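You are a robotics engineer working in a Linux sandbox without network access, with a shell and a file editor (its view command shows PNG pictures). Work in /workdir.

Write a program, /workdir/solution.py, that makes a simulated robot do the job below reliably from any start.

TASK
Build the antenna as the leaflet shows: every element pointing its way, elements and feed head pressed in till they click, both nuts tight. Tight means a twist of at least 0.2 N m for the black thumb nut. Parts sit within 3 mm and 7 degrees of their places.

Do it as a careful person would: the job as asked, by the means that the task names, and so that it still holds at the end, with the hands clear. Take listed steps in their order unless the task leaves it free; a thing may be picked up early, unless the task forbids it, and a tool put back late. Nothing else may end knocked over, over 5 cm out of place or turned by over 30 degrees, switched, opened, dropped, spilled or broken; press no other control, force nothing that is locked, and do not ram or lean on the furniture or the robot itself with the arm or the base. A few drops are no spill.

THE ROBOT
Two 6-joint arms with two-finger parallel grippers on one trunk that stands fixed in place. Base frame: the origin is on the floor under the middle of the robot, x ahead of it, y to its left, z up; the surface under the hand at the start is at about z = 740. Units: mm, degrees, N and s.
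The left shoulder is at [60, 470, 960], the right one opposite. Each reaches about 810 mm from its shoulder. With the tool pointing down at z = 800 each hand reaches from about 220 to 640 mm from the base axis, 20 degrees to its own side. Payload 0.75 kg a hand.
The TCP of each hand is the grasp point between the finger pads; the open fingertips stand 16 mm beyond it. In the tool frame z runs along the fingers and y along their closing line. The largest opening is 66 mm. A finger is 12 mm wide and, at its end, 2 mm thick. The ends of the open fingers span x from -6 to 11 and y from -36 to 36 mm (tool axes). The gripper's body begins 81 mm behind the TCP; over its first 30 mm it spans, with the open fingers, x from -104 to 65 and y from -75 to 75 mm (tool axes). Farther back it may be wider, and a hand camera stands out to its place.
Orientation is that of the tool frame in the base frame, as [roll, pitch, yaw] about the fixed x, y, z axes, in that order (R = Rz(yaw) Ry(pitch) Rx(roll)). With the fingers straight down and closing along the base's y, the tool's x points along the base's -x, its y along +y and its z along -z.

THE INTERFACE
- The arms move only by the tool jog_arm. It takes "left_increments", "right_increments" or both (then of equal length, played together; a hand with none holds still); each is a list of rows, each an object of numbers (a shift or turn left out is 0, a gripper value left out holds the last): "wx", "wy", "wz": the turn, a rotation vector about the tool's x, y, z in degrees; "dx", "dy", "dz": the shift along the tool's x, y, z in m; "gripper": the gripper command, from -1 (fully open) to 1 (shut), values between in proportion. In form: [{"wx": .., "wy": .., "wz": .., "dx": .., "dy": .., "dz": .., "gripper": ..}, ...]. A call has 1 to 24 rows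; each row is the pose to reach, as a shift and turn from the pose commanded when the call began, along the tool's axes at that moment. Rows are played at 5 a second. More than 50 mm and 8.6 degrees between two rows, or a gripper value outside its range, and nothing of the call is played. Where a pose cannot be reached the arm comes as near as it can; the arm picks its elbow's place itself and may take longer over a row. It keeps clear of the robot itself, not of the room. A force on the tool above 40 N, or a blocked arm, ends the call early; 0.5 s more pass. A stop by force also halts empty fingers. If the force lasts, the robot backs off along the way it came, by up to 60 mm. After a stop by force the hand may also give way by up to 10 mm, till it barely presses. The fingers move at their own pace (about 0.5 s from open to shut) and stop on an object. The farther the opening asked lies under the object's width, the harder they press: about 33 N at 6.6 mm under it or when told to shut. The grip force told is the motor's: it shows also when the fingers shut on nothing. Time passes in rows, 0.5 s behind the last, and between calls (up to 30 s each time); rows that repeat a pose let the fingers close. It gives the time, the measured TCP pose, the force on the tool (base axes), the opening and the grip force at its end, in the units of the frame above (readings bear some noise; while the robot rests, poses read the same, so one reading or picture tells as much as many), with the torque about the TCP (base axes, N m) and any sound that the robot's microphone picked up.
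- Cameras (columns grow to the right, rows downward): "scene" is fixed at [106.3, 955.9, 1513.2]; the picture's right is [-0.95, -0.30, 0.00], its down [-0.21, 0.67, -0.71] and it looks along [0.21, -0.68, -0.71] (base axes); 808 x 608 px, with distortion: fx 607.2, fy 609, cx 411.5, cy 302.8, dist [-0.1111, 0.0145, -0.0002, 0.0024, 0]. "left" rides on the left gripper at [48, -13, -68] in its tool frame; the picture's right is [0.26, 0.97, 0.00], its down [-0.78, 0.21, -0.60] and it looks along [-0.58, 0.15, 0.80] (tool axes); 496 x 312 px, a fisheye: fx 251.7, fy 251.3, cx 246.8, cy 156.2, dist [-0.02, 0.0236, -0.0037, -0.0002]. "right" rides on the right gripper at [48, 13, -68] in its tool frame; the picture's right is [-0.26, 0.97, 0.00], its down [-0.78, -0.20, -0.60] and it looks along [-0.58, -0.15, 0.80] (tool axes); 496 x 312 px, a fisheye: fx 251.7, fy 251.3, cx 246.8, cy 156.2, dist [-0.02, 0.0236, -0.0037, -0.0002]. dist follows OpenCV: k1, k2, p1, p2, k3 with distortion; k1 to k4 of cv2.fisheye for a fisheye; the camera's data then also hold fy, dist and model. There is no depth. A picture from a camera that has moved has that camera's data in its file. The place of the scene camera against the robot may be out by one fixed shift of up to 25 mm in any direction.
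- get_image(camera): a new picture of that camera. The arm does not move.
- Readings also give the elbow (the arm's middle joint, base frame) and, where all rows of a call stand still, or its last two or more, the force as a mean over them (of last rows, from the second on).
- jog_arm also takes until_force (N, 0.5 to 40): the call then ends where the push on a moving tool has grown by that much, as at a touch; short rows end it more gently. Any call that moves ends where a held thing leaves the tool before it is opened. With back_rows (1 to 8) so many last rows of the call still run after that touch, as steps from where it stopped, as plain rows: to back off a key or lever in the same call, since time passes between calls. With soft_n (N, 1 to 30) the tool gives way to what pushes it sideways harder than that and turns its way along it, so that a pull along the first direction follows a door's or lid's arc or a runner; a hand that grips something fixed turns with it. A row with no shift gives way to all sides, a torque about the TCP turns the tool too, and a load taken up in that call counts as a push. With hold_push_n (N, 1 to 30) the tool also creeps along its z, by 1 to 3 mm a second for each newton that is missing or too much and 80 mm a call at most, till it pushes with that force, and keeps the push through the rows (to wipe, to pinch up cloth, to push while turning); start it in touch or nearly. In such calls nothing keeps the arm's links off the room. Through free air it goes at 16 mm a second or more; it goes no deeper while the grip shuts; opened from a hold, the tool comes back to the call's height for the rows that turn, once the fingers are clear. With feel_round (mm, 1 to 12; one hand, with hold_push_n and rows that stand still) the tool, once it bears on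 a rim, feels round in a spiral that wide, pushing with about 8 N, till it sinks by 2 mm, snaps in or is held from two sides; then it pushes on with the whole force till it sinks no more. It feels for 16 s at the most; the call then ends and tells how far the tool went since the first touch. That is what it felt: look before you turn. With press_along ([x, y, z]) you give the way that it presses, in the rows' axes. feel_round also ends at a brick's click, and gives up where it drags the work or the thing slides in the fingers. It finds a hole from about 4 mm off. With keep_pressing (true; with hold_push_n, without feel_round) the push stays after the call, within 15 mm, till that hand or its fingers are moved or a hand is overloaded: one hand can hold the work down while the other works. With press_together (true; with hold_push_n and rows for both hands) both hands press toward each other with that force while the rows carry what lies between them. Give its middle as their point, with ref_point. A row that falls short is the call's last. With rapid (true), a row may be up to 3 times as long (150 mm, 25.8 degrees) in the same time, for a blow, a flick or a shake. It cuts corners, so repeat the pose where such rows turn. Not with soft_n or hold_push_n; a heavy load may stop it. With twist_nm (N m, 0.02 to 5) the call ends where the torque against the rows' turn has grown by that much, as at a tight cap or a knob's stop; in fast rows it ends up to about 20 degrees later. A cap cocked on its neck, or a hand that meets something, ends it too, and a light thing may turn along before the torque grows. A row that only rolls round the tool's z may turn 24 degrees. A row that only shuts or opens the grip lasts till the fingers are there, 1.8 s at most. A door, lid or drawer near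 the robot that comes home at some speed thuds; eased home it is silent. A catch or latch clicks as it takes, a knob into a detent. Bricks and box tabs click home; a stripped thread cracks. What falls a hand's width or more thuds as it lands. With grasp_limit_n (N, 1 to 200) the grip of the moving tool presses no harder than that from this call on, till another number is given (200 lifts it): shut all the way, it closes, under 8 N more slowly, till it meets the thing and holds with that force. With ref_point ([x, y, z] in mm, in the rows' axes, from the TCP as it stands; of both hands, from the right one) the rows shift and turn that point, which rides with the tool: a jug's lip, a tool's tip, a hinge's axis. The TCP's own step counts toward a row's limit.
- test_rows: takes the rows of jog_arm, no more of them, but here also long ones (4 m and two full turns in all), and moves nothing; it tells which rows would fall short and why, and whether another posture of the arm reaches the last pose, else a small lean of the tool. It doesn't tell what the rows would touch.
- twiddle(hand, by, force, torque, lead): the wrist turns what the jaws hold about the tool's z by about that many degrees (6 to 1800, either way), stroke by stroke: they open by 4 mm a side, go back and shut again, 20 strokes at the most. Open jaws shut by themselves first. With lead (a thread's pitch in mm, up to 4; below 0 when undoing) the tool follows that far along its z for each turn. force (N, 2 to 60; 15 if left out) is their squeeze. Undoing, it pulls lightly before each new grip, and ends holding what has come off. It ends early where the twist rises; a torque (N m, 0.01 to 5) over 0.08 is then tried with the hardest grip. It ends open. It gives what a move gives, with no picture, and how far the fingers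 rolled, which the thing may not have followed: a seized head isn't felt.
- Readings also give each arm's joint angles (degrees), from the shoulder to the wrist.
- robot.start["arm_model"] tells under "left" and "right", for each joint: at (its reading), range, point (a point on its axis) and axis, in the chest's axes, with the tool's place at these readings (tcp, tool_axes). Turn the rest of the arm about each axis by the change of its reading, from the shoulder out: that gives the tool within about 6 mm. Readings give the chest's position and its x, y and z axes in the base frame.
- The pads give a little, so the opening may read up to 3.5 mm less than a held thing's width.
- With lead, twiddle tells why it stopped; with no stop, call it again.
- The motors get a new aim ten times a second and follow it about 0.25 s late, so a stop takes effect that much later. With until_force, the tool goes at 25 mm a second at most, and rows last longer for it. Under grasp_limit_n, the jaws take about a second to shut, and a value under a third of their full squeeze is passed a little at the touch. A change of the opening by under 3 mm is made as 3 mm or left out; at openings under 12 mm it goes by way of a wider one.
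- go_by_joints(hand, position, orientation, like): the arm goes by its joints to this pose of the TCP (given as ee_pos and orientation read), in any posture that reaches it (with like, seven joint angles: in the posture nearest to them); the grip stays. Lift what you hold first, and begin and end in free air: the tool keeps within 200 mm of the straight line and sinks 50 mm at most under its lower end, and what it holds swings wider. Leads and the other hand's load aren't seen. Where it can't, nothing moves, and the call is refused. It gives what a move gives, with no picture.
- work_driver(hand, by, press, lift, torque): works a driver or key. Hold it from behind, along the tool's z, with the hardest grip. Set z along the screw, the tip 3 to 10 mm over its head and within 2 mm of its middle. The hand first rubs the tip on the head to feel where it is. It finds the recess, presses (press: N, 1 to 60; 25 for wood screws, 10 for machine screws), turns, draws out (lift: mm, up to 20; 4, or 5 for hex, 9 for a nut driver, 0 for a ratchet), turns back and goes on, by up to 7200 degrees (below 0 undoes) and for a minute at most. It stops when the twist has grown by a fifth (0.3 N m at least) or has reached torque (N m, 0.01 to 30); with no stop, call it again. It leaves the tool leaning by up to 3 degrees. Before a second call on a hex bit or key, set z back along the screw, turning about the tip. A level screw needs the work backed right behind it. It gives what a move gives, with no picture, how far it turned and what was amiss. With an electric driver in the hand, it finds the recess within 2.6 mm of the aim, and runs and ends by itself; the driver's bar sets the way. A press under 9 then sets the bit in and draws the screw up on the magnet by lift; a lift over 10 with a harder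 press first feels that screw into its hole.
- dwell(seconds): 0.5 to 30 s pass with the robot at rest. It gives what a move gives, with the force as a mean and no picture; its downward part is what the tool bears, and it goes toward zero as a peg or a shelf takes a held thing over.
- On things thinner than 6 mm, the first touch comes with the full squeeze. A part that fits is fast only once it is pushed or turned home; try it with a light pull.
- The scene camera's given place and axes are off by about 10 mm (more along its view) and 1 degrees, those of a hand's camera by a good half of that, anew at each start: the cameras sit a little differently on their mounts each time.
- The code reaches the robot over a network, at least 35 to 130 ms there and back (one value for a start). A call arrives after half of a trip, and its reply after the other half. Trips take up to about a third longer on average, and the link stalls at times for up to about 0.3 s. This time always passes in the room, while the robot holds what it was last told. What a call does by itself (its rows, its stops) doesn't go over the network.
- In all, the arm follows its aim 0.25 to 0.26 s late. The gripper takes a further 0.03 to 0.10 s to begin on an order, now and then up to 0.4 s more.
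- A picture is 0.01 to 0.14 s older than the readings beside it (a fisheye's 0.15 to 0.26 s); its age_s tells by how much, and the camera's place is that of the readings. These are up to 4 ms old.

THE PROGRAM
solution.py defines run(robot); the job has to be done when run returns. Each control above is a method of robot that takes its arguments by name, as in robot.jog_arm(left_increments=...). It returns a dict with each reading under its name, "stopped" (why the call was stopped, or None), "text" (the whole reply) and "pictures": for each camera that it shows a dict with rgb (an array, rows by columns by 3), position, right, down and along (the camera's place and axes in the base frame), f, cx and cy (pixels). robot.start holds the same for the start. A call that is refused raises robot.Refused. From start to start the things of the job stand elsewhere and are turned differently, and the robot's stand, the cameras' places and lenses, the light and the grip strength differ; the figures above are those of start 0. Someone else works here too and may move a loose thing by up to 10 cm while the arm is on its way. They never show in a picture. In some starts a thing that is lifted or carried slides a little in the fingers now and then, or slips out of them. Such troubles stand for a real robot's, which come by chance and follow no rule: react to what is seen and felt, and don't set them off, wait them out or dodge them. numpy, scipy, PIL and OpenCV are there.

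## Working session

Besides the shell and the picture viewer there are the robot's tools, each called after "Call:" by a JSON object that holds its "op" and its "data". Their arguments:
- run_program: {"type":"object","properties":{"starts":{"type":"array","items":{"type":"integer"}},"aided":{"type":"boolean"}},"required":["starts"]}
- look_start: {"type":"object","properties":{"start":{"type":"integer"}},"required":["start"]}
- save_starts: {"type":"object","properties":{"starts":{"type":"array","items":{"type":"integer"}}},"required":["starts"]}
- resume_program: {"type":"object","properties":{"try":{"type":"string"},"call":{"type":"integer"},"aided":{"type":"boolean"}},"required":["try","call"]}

Start 0 reads:
t: 0.0
left_ee_pos: [329.1, 130.7, 1032.6]
left_orientation: [179.4, -0.4, 179.9]
left_contact_force: [0.2, 0.0, 0.4]
left_moment: [-0.01, -0.04, 0.0]
left_gripper_width: 65.9
left_finger_force: 0.1
left_joint angles: [51.6, 15.1, 0.0, 75.3, 0.0, 90.3, 51.5]
left_elbow: [144.2, 364.0, 1234.1]
right_ee_pos: [276.4, -88.9, 1068.1]
right_orientation: [-179.4, -0.3, 180.0]
right_contact_force: [-0.4, 0.1, -0.2]
right_moment: [0.0, 0.02, 0.02]
right_gripper_width: 65.9
right_finger_force: 0.1
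right_joint angles: [60.4, 16.6, 0.0, 66.2, 0.0, 97.8, 60.3]
right_elbow: [130.9, -346.1, 1230.1]
chest position: [0.1, 0.1, 959.9]
chest axes: [[1.0, 0.0, 0.0], [0.0, 1.0, 0.0], [0.0, 0.0, 1.0]]
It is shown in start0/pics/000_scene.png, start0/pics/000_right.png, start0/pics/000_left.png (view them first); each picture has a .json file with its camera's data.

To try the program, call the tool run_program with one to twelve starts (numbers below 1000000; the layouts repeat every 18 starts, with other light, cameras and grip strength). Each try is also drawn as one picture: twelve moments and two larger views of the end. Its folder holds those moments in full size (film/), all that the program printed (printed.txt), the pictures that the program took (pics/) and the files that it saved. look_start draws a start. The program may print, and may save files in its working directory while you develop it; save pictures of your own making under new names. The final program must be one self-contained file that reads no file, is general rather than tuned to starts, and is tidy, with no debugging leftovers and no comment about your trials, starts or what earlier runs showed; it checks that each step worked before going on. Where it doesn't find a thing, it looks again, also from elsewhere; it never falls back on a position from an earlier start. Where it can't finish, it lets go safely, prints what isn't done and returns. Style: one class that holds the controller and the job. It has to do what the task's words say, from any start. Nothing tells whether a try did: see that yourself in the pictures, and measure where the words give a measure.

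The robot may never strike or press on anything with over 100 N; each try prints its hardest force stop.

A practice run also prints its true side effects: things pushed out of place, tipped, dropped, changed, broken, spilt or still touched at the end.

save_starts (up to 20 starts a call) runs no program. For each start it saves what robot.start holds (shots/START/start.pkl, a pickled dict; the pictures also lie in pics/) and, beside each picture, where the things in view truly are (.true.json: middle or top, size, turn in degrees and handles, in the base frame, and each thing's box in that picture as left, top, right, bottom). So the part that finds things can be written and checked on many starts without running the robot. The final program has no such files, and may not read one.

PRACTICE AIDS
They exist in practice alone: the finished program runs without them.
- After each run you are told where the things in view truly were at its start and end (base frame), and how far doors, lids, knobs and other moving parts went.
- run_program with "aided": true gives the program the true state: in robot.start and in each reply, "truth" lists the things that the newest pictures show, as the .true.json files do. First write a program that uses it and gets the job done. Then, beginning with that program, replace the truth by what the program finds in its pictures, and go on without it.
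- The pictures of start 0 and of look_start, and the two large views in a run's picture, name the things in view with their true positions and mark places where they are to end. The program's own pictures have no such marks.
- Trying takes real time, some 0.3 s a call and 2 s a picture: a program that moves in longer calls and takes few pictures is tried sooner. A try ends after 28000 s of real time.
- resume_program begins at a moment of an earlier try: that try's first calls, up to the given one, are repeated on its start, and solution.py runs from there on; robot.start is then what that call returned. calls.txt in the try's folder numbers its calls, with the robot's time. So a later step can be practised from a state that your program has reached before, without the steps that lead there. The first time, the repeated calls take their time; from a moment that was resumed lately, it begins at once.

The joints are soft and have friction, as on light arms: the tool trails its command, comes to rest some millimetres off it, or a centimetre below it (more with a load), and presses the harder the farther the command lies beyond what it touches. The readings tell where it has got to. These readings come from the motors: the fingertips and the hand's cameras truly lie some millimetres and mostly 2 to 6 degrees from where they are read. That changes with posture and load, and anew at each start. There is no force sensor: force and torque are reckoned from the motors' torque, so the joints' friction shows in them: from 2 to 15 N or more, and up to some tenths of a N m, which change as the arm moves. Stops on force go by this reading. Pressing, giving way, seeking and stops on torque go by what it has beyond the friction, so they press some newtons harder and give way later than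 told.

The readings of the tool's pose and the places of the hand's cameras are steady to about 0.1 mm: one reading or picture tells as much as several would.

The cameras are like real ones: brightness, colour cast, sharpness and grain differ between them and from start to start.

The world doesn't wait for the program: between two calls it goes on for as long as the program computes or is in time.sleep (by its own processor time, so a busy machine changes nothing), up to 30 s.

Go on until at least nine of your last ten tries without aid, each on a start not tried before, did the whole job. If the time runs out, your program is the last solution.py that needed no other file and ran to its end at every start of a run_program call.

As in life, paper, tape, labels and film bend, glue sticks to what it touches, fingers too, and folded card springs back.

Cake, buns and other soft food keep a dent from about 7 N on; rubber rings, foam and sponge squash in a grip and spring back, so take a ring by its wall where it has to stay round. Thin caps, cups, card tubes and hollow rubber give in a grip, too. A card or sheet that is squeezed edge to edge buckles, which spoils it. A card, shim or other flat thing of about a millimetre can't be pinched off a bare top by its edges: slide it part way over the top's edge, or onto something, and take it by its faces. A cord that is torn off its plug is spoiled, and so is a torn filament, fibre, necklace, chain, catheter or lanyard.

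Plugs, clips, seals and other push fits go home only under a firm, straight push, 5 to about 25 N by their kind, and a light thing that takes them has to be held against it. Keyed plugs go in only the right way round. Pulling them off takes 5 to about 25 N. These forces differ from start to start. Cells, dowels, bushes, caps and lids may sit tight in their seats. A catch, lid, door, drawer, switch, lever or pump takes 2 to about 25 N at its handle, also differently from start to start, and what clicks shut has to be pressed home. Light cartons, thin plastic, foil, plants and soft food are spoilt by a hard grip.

```bash
cd /workdir; ls -laR . | head -50; cat start0/pics/*.json; nproc; free -g; python -V
```

```text
.:
total 16
drwxr-xr-x  4 agent agent 4096 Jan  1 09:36 .
drwxr-xr-x 22 root  root  4096 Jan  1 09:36 ..
drwxr-xr-x  2 agent agent 4096 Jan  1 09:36 pics
drwxr-xr-x  3 agent agent 4096 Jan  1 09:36 start0

./pics:
total 8
drwxr-xr-x 2 agent agent 4096 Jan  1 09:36 .
drwxr-xr-x 4 agent agent 4096 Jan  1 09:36 ..

./start0:
total 12
drwxr-xr-x 3 agent agent 4096 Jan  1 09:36 .
drwxr-xr-x 4 agent agent 4096 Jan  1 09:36 ..
drwxr-xr-x 2 agent agent 4096 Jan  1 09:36 pics

./start0/pics:
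total 1168
drwxr-xr-x 2 agent agent   4096 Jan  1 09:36 .
drwxr-xr-x 3 agent agent   4096 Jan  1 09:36 ..
-rw-r--r-- 1 agent agent    268 Jan  1  1970 000_left.json
-rw-r--r-- 1 agent agent 228488 Jan  1  1970 000_left.png
-rw-r--r-- 1 agent agent    272 Jan  1  1970 000_right.json
-rw-r--r-- 1 agent agent 221431 Jan  1  1970 000_right.png
-rw-r--r-- 1 agent agent    276 Jan  1  1970 000_scene.json
-rw-r--r-- 1 agent agent 719457 Jan  1  1970 000_scene.png
{"position": [282.2, 118.0, 1099.8], "right": [-0.2547, 0.967, 0.0114], "down": [0.7803, 0.1985, 0.593], "along": [0.5712, 0.16, -0.8051], "f": 251.7, "cx": 246.8, "cy": 156.2, "fy": 251.3, "dist": [-0.02, 0.0236, -0.0037, -0.0002], "model": "fisheye", "age_s": 0.202}{"position": [228.2, -75.8, 1135.7], "right": [0.2559, 0.9666, -0.0116], "down": [0.7794, -0.1992, 0.594], "along": [0.5719, -0.161, -0.8044], "f": 251.7, "cx": 246.8, "cy": 156.2, "fy": 251.3, "dist": [-0.02, 0.0236, -0.0037, -0.0002], "model": "fisheye", "age_s": 0.254}{"position": [106.3, 955.9, 1513.2], "right": [-0.9538, -0.3005, 0.0], "down": [-0.2123, 0.6738, -0.7078], "along": [0.2127, -0.6751, -0.7064], "f": 607.2, "cx": 411.5, "cy": 302.8, "fy": 609.0, "dist": [-0.1111, 0.0145, -0.0002, 0.0024, 0], "model": "radial", "age_s": 0.081}2
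               total        used        free      shared  buff/cache   available
Mem:               3           0           3           0           0           3
Swap:              0           0           0
Python 3.13.15
```

View /workdir/start0/pics/000_scene.png

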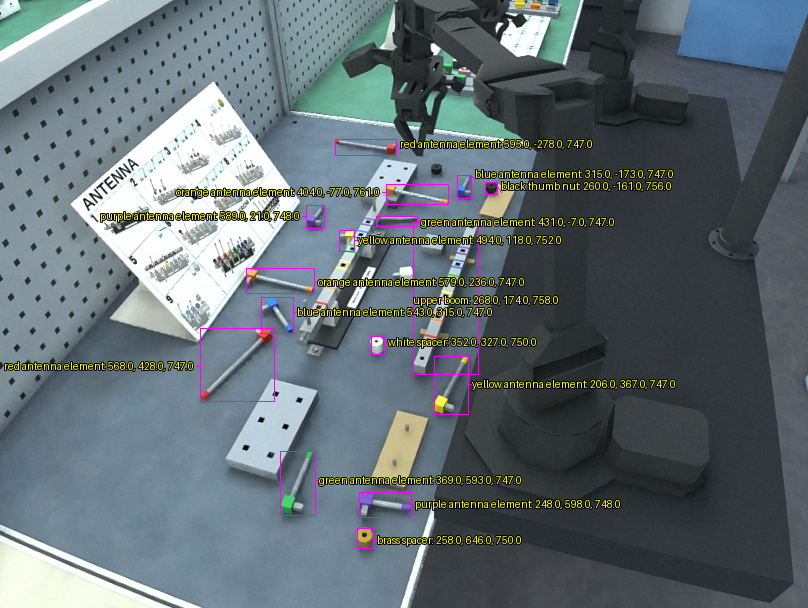

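View /workdir/start0/pics/000_right.png

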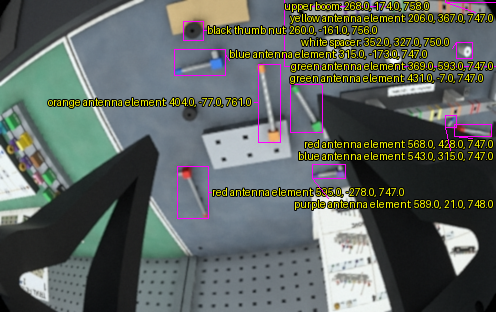

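View /workdir/start0/pics/000_left.png

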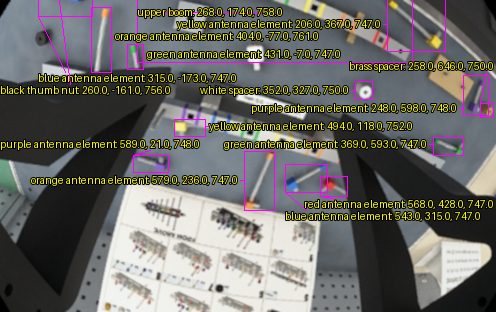

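Call:
{"op": "save_starts", "data": {"starts": [0,1,2,3,4,5,6,7,8,9,10,11,12,13,14,15,16,17]}}

```text
shots/0: start.pkl, pics/000_scene.true.json, pics/000_right.true.json, pics/000_left.true.json
shots/1: start.pkl, pics/000_scene.true.json, pics/000_right.true.json, pics/000_left.true.json
shots/2: start.pkl, pics/000_scene.true.json, pics/000_right.true.json, pics/000_left.true.json
shots/3: start.pkl, pics/000_scene.true.json, pics/000_right.true.json, pics/000_left.true.json
shots/4: start.pkl, pics/000_scene.true.json, pics/000_right.true.json, pics/000_left.true.json
shots/5: start.pkl, pics/000_scene.true.json, pics/000_right.true.json, pics/000_left.true.json
shots/6: start.pkl, pics/000_scene.true.json, pics/000_right.true.json, pics/000_left.true.json
shots/7: start.pkl, pics/000_scene.true.json, pics/000_right.true.json, pics/000_left.true.json
shots/8: start.pkl, pics/000_scene.true.json, pics/000_right.true.json, pics/000_left.true.json
shots/9: start.pkl, pics/000_scene.true.json, pics/000_right.true.json, pics/000_left.true.json
shots/10: start.pkl, pics/000_scene.true.json, pics/000_right.true.json, pics/000_left.true.json
shots/11: start.pkl, pics/000_scene.true.json, pics/000_right.true.json, pics/000_left.true.json
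shots/12: start.pkl, pics/000_scene.true.json, pics/000_right.true.json, pics/000_left.true.json
shots/13: start.pkl, pics/000_scene.true.json, pics/000_right.true.json, pics/000_left.true.json
shots/14: start.pkl, pics/000_scene.true.json, pics/000_right.true.json, pics/000_left.true.json
shots/15: start.pkl, pics/000_scene.true.json, pics/000_right.true.json, pics/000_left.true.json
shots/16: start.pkl, pics/000_scene.true.json, pics/000_right.true.json, pics/000_left.true.json
shots/17: start.pkl, pics/000_scene.true.json, pics/000_right.true.json, pics/000_left.true.json
```

```bash
cd /workdir; ls -la shots/0 shots/0/pics; python -c "
import json,pickle
for c in ['scene','left','right']:
    d=json.load(open(f'shots/0/pics/000_{c}.true.json'))
    print(c, type(d))
    for t in (d if isinstance(d,list) else d.items()): print(t)
s=pickle.load(open('shots/0/start.pkl','rb'))
for k,v in s.items():
    if k!='pictures': print(k,v)
for k,v in s['pictures'].items(): print(k,{a:b for a,b in v.items() if a!='rgb'})
"; pip list 2>/dev/null; which gcc g++ cc
```

```text
shots/0:
total 2364
drwxr-xr-x  3 agent agent    4096 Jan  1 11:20 .
drwxr-xr-x 20 agent agent    4096 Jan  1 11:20 ..
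drwxr-xr-x  2 agent agent    4096 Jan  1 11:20 pics
-rw-r--r--  1 agent agent 2407260 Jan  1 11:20 start.pkl

shots/0/pics:
total 1144
drwxr-xr-x 2 agent agent   4096 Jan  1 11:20 .
drwxr-xr-x 3 agent agent   4096 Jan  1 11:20 ..
-rw-r--r-- 1 agent agent    268 Jan  1  1970 000_left.json
-rw-r--r-- 1 agent agent 205022 Jan  1  1970 000_left.png
-rw-r--r-- 1 agent agent   2843 Jan  1  1970 000_left.true.json
-rw-r--r-- 1 agent agent    272 Jan  1  1970 000_right.json
-rw-r--r-- 1 agent agent 204216 Jan  1  1970 000_right.png
-rw-r--r-- 1 agent agent   2760 Jan  1  1970 000_right.true.json
-rw-r--r-- 1 agent agent    276 Jan  1  1970 000_scene.json
-rw-r--r-- 1 agent agent 724842 Jan  1  1970 000_scene.png
-rw-r--r-- 1 agent agent   2889 Jan  1  1970 000_scene.true.json
scene <class 'dict'>
('time_s', 0.0)
('things', [{'name': 'upper boom', 'centre': [268.0, 174.0, 758.0], 'size': [380.0, 20.0, 20.0], 'yaw': -90.0, 'tilt': 0, 'foot_top_z': [748.0, 768.0], 'box': [413, 222, 478, 374]}, {'name': 'red antenna element', 'centre': [568.0, 428.0, 747.0], 'size': [18.0, 159.0, 29.0], 'yaw': 74.0, 'tilt': 90, 'foot_top_z': [736.0, 759.0], 'box': [200, 328, 274, 401]}, {'name': 'red antenna element', 'centre': [595.0, -278.0, 747.0], 'size': [18.0, 159.0, 29.0], 'yaw': -4.0, 'tilt': 90, 'foot_top_z': [736.0, 759.0], 'box': [335, 139, 396, 155]}, {'name': 'orange antenna element', 'centre': [579.0, 236.0, 747.0], 'size': [18.0, 134.0, 29.0], 'yaw': 180.0, 'tilt': 90, 'foot_top_z': [736.0, 759.0], 'box': [246, 268, 314, 293]}, {'name': 'orange antenna element', 'centre': [404.0, -77.0, 761.0], 'size': [18.0, 134.0, 29.0], 'yaw': 89.0, 'tilt': 3, 'foot_top_z': [742.0, 779.0], 'box': [386, 184, 448, 204]}, {'name': 'yellow antenna element', 'centre': [206.0, 367.0, 747.0], 'size': [18.0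, 113.0, 29.0], 'yaw': -98.0, 'tilt': 90, 'foot_top_z': [736.0, 759.0], 'box': [434, 356, 468, 414]}, {'name': 'yellow antenna element', 'centre': [494.0, 118.0, 752.0], 'size': [18.0, 113.0, 29.0], 'yaw': -75.0, 'tilt': 90, 'foot_top_z': [740.0, 763.0], 'box': [339, 230, 354, 251]}, {'name': 'green antenna element', 'centre': [369.0, 593.0, 747.0], 'size': [18.0, 96.0, 29.0], 'yaw': -87.0, 'tilt': 90, 'foot_top_z': [736.0, 759.0], 'box': [280, 451, 315, 515]}, {'name': 'green antenna element', 'centre': [431.0, -7.0, 747.0], 'size': [18.0, 96.0, 29.0], 'yaw': -158.0, 'tilt': 90, 'foot_top_z': [736.0, 759.0], 'box': [376, 216, 417, 226]}, {'name': 'blue antenna element', 'centre': [543.0, 315.0, 747.0], 'size': [18.0, 81.0, 29.0], 'yaw': 141.0, 'tilt': 90, 'foot_top_z': [736.0, 759.0], 'box': [261, 297, 293, 333]}, {'name': 'blue antenna element', 'centre': [315.0, -173.0, 747.0], 'size': [18.0, 81.0, 29.0], 'yaw': -91.0, 'tilt': 90, 'foot_top_z': [736.0, 759.0], 'box': [457, 175, 471, 198]}, {'name': 'purple antenna element', 'centre': [248.0, 598.0, 748.0], 'size': [18.0, 69.0, 29.0], 'yaw': -170.0, 'tilt': 90, 'foot_top_z': [736.0, 759.0], 'box': [359, 492, 411, 517]}, {'name': 'purple antenna element', 'centre': [589.0, 21.0, 748.0], 'size': [18.0, 69.0, 29.0], 'yaw': -87.0, 'tilt': 90, 'foot_top_z': [736.0, 759.0], 'box': [306, 205, 324, 228]}, {'name': 'brass spacer', 'centre': [258.0, 646.0, 750.0], 'size': [20.0, 19.0, 20.0], 'yaw': -179.0, 'tilt': 0, 'foot_top_z': [740.0, 760.0], 'box': [357, 528, 373, 548]}, {'name': 'white spacer', 'centre': [352.0, 327.0, 750.0], 'size': [20.0, 19.0, 20.0], 'yaw': 5.0, 'tilt': 0, 'foot_top_z': [740.0, 760.0], 'box': [371, 336, 384, 354]}, {'name': 'black thumb nut', 'centre': [260.0, -161.0, 756.0], 'size': [26.0, 25.0, 17.0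], 'yaw': 130.0, 'tilt': 0, 'foot_top_z': [748.0, 765.0], 'box': [485, 182, 497, 194]}])
left <class 'dict'>
('time_s', 0.0)
('things', [{'name': 'upper boom', 'centre': [268.0, 174.0, 758.0], 'size': [380.0, 20.0, 20.0], 'yaw': -90.0, 'tilt': 0, 'foot_top_z': [748.0, 768.0], 'box': [137, -42, 412, 62]}, {'name': 'red antenna element', 'centre': [568.0, 428.0, 747.0], 'size': [18.0, 159.0, 29.0], 'yaw': 74.0, 'tilt': 90, 'foot_top_z': [736.0, 759.0], 'box': [320, 176, 347, 196]}, {'name': 'red antenna element', 'centre': [595.0, -278.0, 747.0], 'size': [18.0, 159.0, 29.0], 'yaw': -4.0, 'tilt': 90, 'foot_top_z': [736.0, 759.0]}, {'name': 'orange antenna element', 'centre': [579.0, 236.0, 747.0], 'size': [18.0, 134.0, 29.0], 'yaw': 180.0, 'tilt': 90, 'foot_top_z': [736.0, 759.0], 'box': [244, 151, 274, 210]}, {'name': 'orange antenna element', 'centre': [404.0, -77.0, 761.0], 'size': [18.0, 134.0, 29.0], 'yaw': 89.0, 'tilt': 3, 'foot_top_z': [742.0, 779.0], 'box': [91, 7, 111, 72]}, {'name': 'yellow antenna element', 'centre': [206.0, 367.0, 747.0], 'size': [18.0, 113.0, 29.0], 'yaw': -98.0, 'tilt': 90, 'foot_top_z': [736.0, 759.0], 'box': [387, -1, 445, 51]}, {'name': 'yellow antenna element', 'centre': [494.0, 118.0, 752.0], 'size': [18.0, 113.0, 29.0], 'yaw': -75.0, 'tilt': 90, 'foot_top_z': [740.0, 763.0], 'box': [174, 119, 205, 136]}, {'name': 'green antenna element', 'centre': [369.0, 593.0, 747.0], 'size': [18.0, 96.0, 29.0], 'yaw': -87.0, 'tilt': 90, 'foot_top_z': [736.0, 759.0], 'box': [433, 137, 463, 155]}, {'name': 'green antenna element', 'centre': [431.0, -7.0, 747.0], 'size': [18.0, 96.0, 29.0], 'yaw': -158.0, 'tilt': 90, 'foot_top_z': [736.0, 759.0], 'box': [127, 44, 143, 69]}, {'name': 'blue antenna element', 'centre': [543.0, 315.0, 747.0], 'size': [18.0,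 81.0, 29.0], 'yaw': 141.0, 'tilt': 90, 'foot_top_z': [736.0, 759.0], 'box': [285, 164, 327, 192]}, {'name': 'blue antenna element', 'centre': [315.0, -173.0, 747.0], 'size': [18.0, 81.0, 29.0], 'yaw': -91.0, 'tilt': 90, 'foot_top_z': [736.0, 759.0], 'box': [38, -26, 92, 16]}, {'name': 'purple antenna element', 'centre': [248.0, 598.0, 748.0], 'size': [18.0, 69.0, 29.0], 'yaw': -170.0, 'tilt': 90, 'foot_top_z': [736.0, 759.0], 'box': [463, 75, 488, 115]}, {'name': 'purple antenna element', 'centre': [589.0, 21.0, 748.0], 'size': [18.0, 69.0, 29.0], 'yaw': -87.0, 'tilt': 90, 'foot_top_z': [736.0, 759.0], 'box': [133, 155, 168, 172]}, {'name': 'brass spacer', 'centre': [258.0, 646.0, 750.0], 'size': [20.0, 19.0, 20.0], 'yaw': -179.0, 'tilt': 0, 'foot_top_z': [740.0, 760.0], 'box': [480, 103, 493, 117]}, {'name': 'white spacer', 'centre': [352.0, 327.0, 750.0], 'size': [20.0, 19.0, 20.0], 'yaw': 5.0, 'tilt': 0, 'foot_top_z': [740.0, 760.0], 'box': [355, 81, 372, 99]}, {'name': 'black thumb nut', 'centre': [260.0, -161.0, 756.0], 'size': [26.0, 25.0, 17.0], 'yaw': 130.0, 'tilt': 0, 'foot_top_z': [748.0, 765.0], 'box': [55, -59, 86, -29]}])
right <class 'dict'>
('time_s', 0.0)
('things', [{'name': 'upper boom', 'centre': [268.0, 174.0, 758.0], 'size': [380.0, 20.0, 20.0], 'yaw': -90.0, 'tilt': 0, 'foot_top_z': [748.0, 768.0], 'box': [284, -50, 501, 66]}, {'name': 'red antenna element', 'centre': [568.0, 428.0, 747.0], 'size': [18.0, 159.0, 29.0], 'yaw': 74.0, 'tilt': 90, 'foot_top_z': [736.0, 759.0], 'box': [454, 124, 491, 136]}, {'name': 'red antenna element', 'centre': [595.0, -278.0, 747.0], 'size': [18.0, 159.0, 29.0], 'yaw': -4.0, 'tilt': 90, 'foot_top_z': [736.0, 759.0], 'box': [177, 166, 208, 218]}, {'name': 'orange antenna element', 'centre': [579.0, 236.0, 747.0], 'size':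 [18.0, 134.0, 29.0], 'yaw': 180.0, 'tilt': 90, 'foot_top_z': [736.0, 759.0]}, {'name': 'orange antenna element', 'centre': [404.0, -77.0, 761.0], 'size': [18.0, 134.0, 29.0], 'yaw': 89.0, 'tilt': 3, 'foot_top_z': [742.0, 779.0], 'box': [258, 64, 280, 142]}, {'name': 'yellow antenna element', 'centre': [206.0, 367.0, 747.0], 'size': [18.0, 113.0, 29.0], 'yaw': -98.0, 'tilt': 90, 'foot_top_z': [736.0, 759.0], 'box': [445, -50, 506, 2]}, {'name': 'yellow antenna element', 'centre': [494.0, 118.0, 752.0], 'size': [18.0, 113.0, 29.0], 'yaw': -75.0, 'tilt': 90, 'foot_top_z': [740.0, 763.0]}, {'name': 'green antenna element', 'centre': [369.0, 593.0, 747.0], 'size': [18.0, 96.0, 29.0], 'yaw': -87.0, 'tilt': 90, 'foot_top_z': [736.0, 759.0], 'box': [515, 55, 524, 66]}, {'name': 'green antenna element', 'centre': [431.0, -7.0, 747.0], 'size': [18.0, 96.0, 29.0], 'yaw': -158.0, 'tilt': 90, 'foot_top_z': [736.0, 759.0], 'box': [290, 84, 322, 132]}, {'name': 'blue antenna element', 'centre': [543.0, 315.0, 747.0], 'size': [18.0, 81.0, 29.0], 'yaw': 141.0, 'tilt': 90, 'foot_top_z': [736.0, 759.0], 'box': [445, 115, 456, 127]}, {'name': 'blue antenna element', 'centre': [315.0, -173.0, 747.0], 'size': [18.0, 81.0, 29.0], 'yaw': -91.0, 'tilt': 90, 'foot_top_z': [736.0, 759.0], 'box': [174, 49, 225, 75]}, {'name': 'purple antenna element', 'centre': [248.0, 598.0, 748.0], 'size': [18.0, 69.0, 29.0], 'yaw': -170.0, 'tilt': 90, 'foot_top_z': [736.0, 759.0]}, {'name': 'purple antenna element', 'centre': [589.0, 21.0, 748.0], 'size': [18.0, 69.0, 29.0], 'yaw': -87.0, 'tilt': 90, 'foot_top_z': [736.0, 759.0], 'box': [312, 164, 345, 178]}, {'name': 'brass spacer', 'centre': [258.0, 646.0, 750.0], 'size': [20.0, 19.0, 20.0], 'yaw': -179.0, 'tilt': 0, 'foot_top_z': [740.0, 760.0]}, {'name': 'white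 spacer', 'centre': [352.0, 327.0, 750.0], 'size': [20.0, 19.0, 20.0], 'yaw': 5.0, 'tilt': 0, 'foot_top_z': [740.0, 760.0], 'box': [456, 42, 472, 58]}, {'name': 'black thumb nut', 'centre': [260.0, -161.0, 756.0], 'size': [26.0, 25.0, 17.0], 'yaw': 130.0, 'tilt': 0, 'foot_top_z': [748.0, 765.0], 'box': [183, 21, 203, 40]}])
stopped None
text t: 0.0
left_ee_pos: [329.1, 130.7, 1032.6]
left_orientation: [179.4, -0.4, 179.9]
left_contact_force: [0.2, 0.0, 0.4]
left_moment: [-0.01, -0.04, 0.0]
left_gripper_width: 65.9
left_finger_force: 0.1
left_joint angles: [51.6, 15.1, 0.0, 75.3, 0.0, 90.3, 51.5]
left_elbow: [144.2, 364.0, 1234.1]
right_ee_pos: [276.4, -88.9, 1068.1]
right_orientation: [-179.4, -0.3, 180.0]
right_contact_force: [-0.4, 0.1, -0.2]
right_moment: [0.0, 0.02, 0.02]
right_gripper_width: 65.9
right_finger_force: 0.1
right_joint angles: [60.4, 16.6, 0.0, 66.2, 0.0, 97.8, 60.3]
right_elbow: [130.9, -346.1, 1230.1]
chest position: [0.1, 0.1, 959.9]
chest axes: [[1.0, 0.0, 0.0], [0.0, 1.0, 0.0], [0.0, 0.0, 1.0]]
t 0.0
left_ee_pos [329.1, 130.7, 1032.6]
left_orientation [179.4, -0.4, 179.9]
left_contact_force [0.2, 0.0, 0.4]
left_moment [-0.01, -0.04, 0.0]
left_gripper_width 65.9
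left_finger_force 0.1
left_joint angles [51.6, 15.1, 0.0, 75.3, 0.0, 90.3, 51.5]
left_elbow [144.2, 364.0, 1234.1]
right_ee_pos [276.4, -88.9, 1068.1]
right_orientation [-179.4, -0.3, 180.0]
right_contact_force [-0.4, 0.1, -0.2]
right_moment [0.0, 0.02, 0.02]
right_gripper_width 65.9
right_finger_force 0.1
right_joint angles [60.4, 16.6, 0.0, 66.2, 0.0, 97.8, 60.3]
right_elbow [130.9, -346.1, 1230.1]
chest position [0.1, 0.1, 959.9]
chest axes [[1.0, 0.0, 0.0], [0.0, 1.0, 0.0], [0.0, 0.0, 1.0]]
arm_model {'left': {'at': [51.59, 15.05, 0.0, 75.33, -0.02, 90.3, 51.49], 'range': [[-175.0, 175.0], [-104.0, 70.0], [0.0, 0.0], [2.0, 178.0], [-175.0, 175.0], [-105.0, 126.0], [-175.0, 175.0]], 'point': [[60.0, 470.0, -48.0], [60.0, 470.0, 0.0], [60.0, 470.0, 0.0], [144.1, 363.9, 274.2], [268.4, 207.2, 272.9], [330.5, 128.8, 272.2], [329.8, 129.8, 167.5]], 'axis': [[0.0, 0.0, -1.0], [0.7836, 0.6212, 0.0], [0.0, 0.0, 0.0], [0.7836, 0.6212, 0.0], [-0.6212, 0.7836, 0.0067], [0.7836, 0.6212, 0.0004], [0.0071, -0.0097, 0.9999]], 'slides': [False, False, False, False, False, False, False], 'tcp': [329.2, 130.7, 72.5], 'tool_axes': [[-1.0, 0.0009, 0.0063], [0.0009, 1.0, 0.0096], [-0.0063, 0.0097, -0.9999]]}, 'right': {'at': [60.42, 16.63, 0.0, 66.24, -0.01, 97.85, 60.34], 'range': [[-175.0, 175.0], [-104.0, 70.0], [0.0, 0.0], [2.0, 178.0], [-175.0, 175.0], [-105.0, 126.0], [-175.0, 175.0]], 'point': [[60.0, -470.0, -48.1], [60.0, -470.0, 0.0], [60.0, -470.0, 0.0], [130.5, -345.7, 270.4], [228.5, -173.1, 295.2], [277.5, -86.8, 307.6], [276.9, -88.0, 202.9]], 'axis': [[0.0, 0.0, 1.0], [-0.8697, 0.4937, 0.0], [0.0, 0.0, 0.0], [-0.8697, 0.4937, 0.0], [0.4898, 0.8629, 0.1241], [-0.8697, 0.4937, -0.0001], [-0.0061, -0.011, -0.9999]], 'slides': [False, False, False, False, False, False, False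], 'tcp': [276.4, -89.0, 107.9], 'tool_axes': [[-1.0, -0.0005, 0.0053], [-0.0005, 0.9999, -0.011], [-0.0053, -0.011, -0.9999]]}}
scene {'position': array([ 106.3,  955.9, 1513.2]), 'right': array([-0.9538, -0.3005,  0.    ]), 'down': array([-0.2123,  0.6738, -0.7078]), 'along': array([ 0.2127, -0.6751, -0.7064]), 'f': 607.2, 'cx': 411.5, 'cy': 302.8, 'fy': 609.0, 'dist': array([-0.1111,  0.0145, -0.0002,  0.0024,  0.    ]), 'model': 'radial', 'age_s': 0.081}
right {'position': array([ 228.2,  -75.8, 1135.7]), 'right': array([ 0.2559,  0.9666, -0.0116]), 'down': array([ 0.7794, -0.1992,  0.594 ]), 'along': array([ 0.5719, -0.161 , -0.8044]), 'f': 251.7, 'cx': 246.8, 'cy': 156.2, 'fy': 251.3, 'dist': array([-0.02  ,  0.0236, -0.0037, -0.0002]), 'model': 'fisheye', 'age_s': 0.254}
left {'position': array([ 282.2,  118. , 1099.8]), 'right': array([-0.2547,  0.967 ,  0.0114]), 'down': array([0.7803, 0.1985, 0.593 ]), 'along': array([ 0.5712,  0.16  , -0.8051]), 'f': 251.7, 'cx': 246.8, 'cy': 156.2, 'fy': 251.3, 'dist': array([-0.02  ,  0.0236, -0.0037, -0.0002]), 'model': 'fisheye', 'age_s': 0.202}which: no gcc in (/usr/local/sbin:/usr/local/bin:/usr/sbin:/usr/bin:/sbin:/bin)
which: no g++ in (/usr/local/sbin:/usr/local/bin:/usr/sbin:/usr/bin:/sbin:/bin)
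which: no cc in (/usr/local/sbin:/usr/local/bin:/usr/sbin:/usr/bin:/sbin:/bin)
```

```bash
cd /workdir; python -c "
import pkgutil
print([m.name for m in pkgutil.iter_modules() if 'site-packages' in str(m.module_finder)])
import cv2, numpy, scipy; print(cv2.__version__, numpy.__version__, scipy.__version__)
"
mkdir -p v; python -c "
import cv2, numpy as np
for k in range(3):
    ims=[cv2.imread(f'shots/{i}/pics/000_scene.png') for i in range(k*6,k*6+6)]
    print([im.shape for im in ims])
    H=max(i.shape[0] for i in ims); W=max(i.shape[1] for i in ims)
    ims=[cv2.copyMakeBorder(i,0,H-i.shape[0],0,W-i.shape[1],0) for i in ims]
    cv2.imwrite(f'v/m{k}.png', np.vstack([np.hstack(ims[0:2]),np.hstack(ims[2:4]),np.hstack(ims[4:6])]))
im=cv2.imread('shots/0/pics/000_scene.png')
cv2.imwrite('v/a.png',cv2.resize(im[70:570,60:540],None,fx=3,fy=3,interpolation=cv2.INTER_CUBIC))
"
```

```text
['OpenGL', 'PIL', 'absl', 'etils', 'fsspec', 'glfw', 'importlib_resources', 'mujoco', 'numpy', 'scipy', 'typing_extensions', 'zipp']
4.12.0 2.3.5 1.16.1
[(608, 808, 3), (608, 808, 3), (608, 808, 3), (608, 808, 3), (608, 808, 3), (608, 808, 3)]
[(608, 808, 3), (608, 808, 3), (608, 808, 3), (608, 808, 3), (608, 808, 3), (608, 808, 3)]
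[(608, 808, 3), (608, 808, 3), (608, 808, 3), (608, 808, 3), (608, 808, 3), (608, 808, 3)]
```

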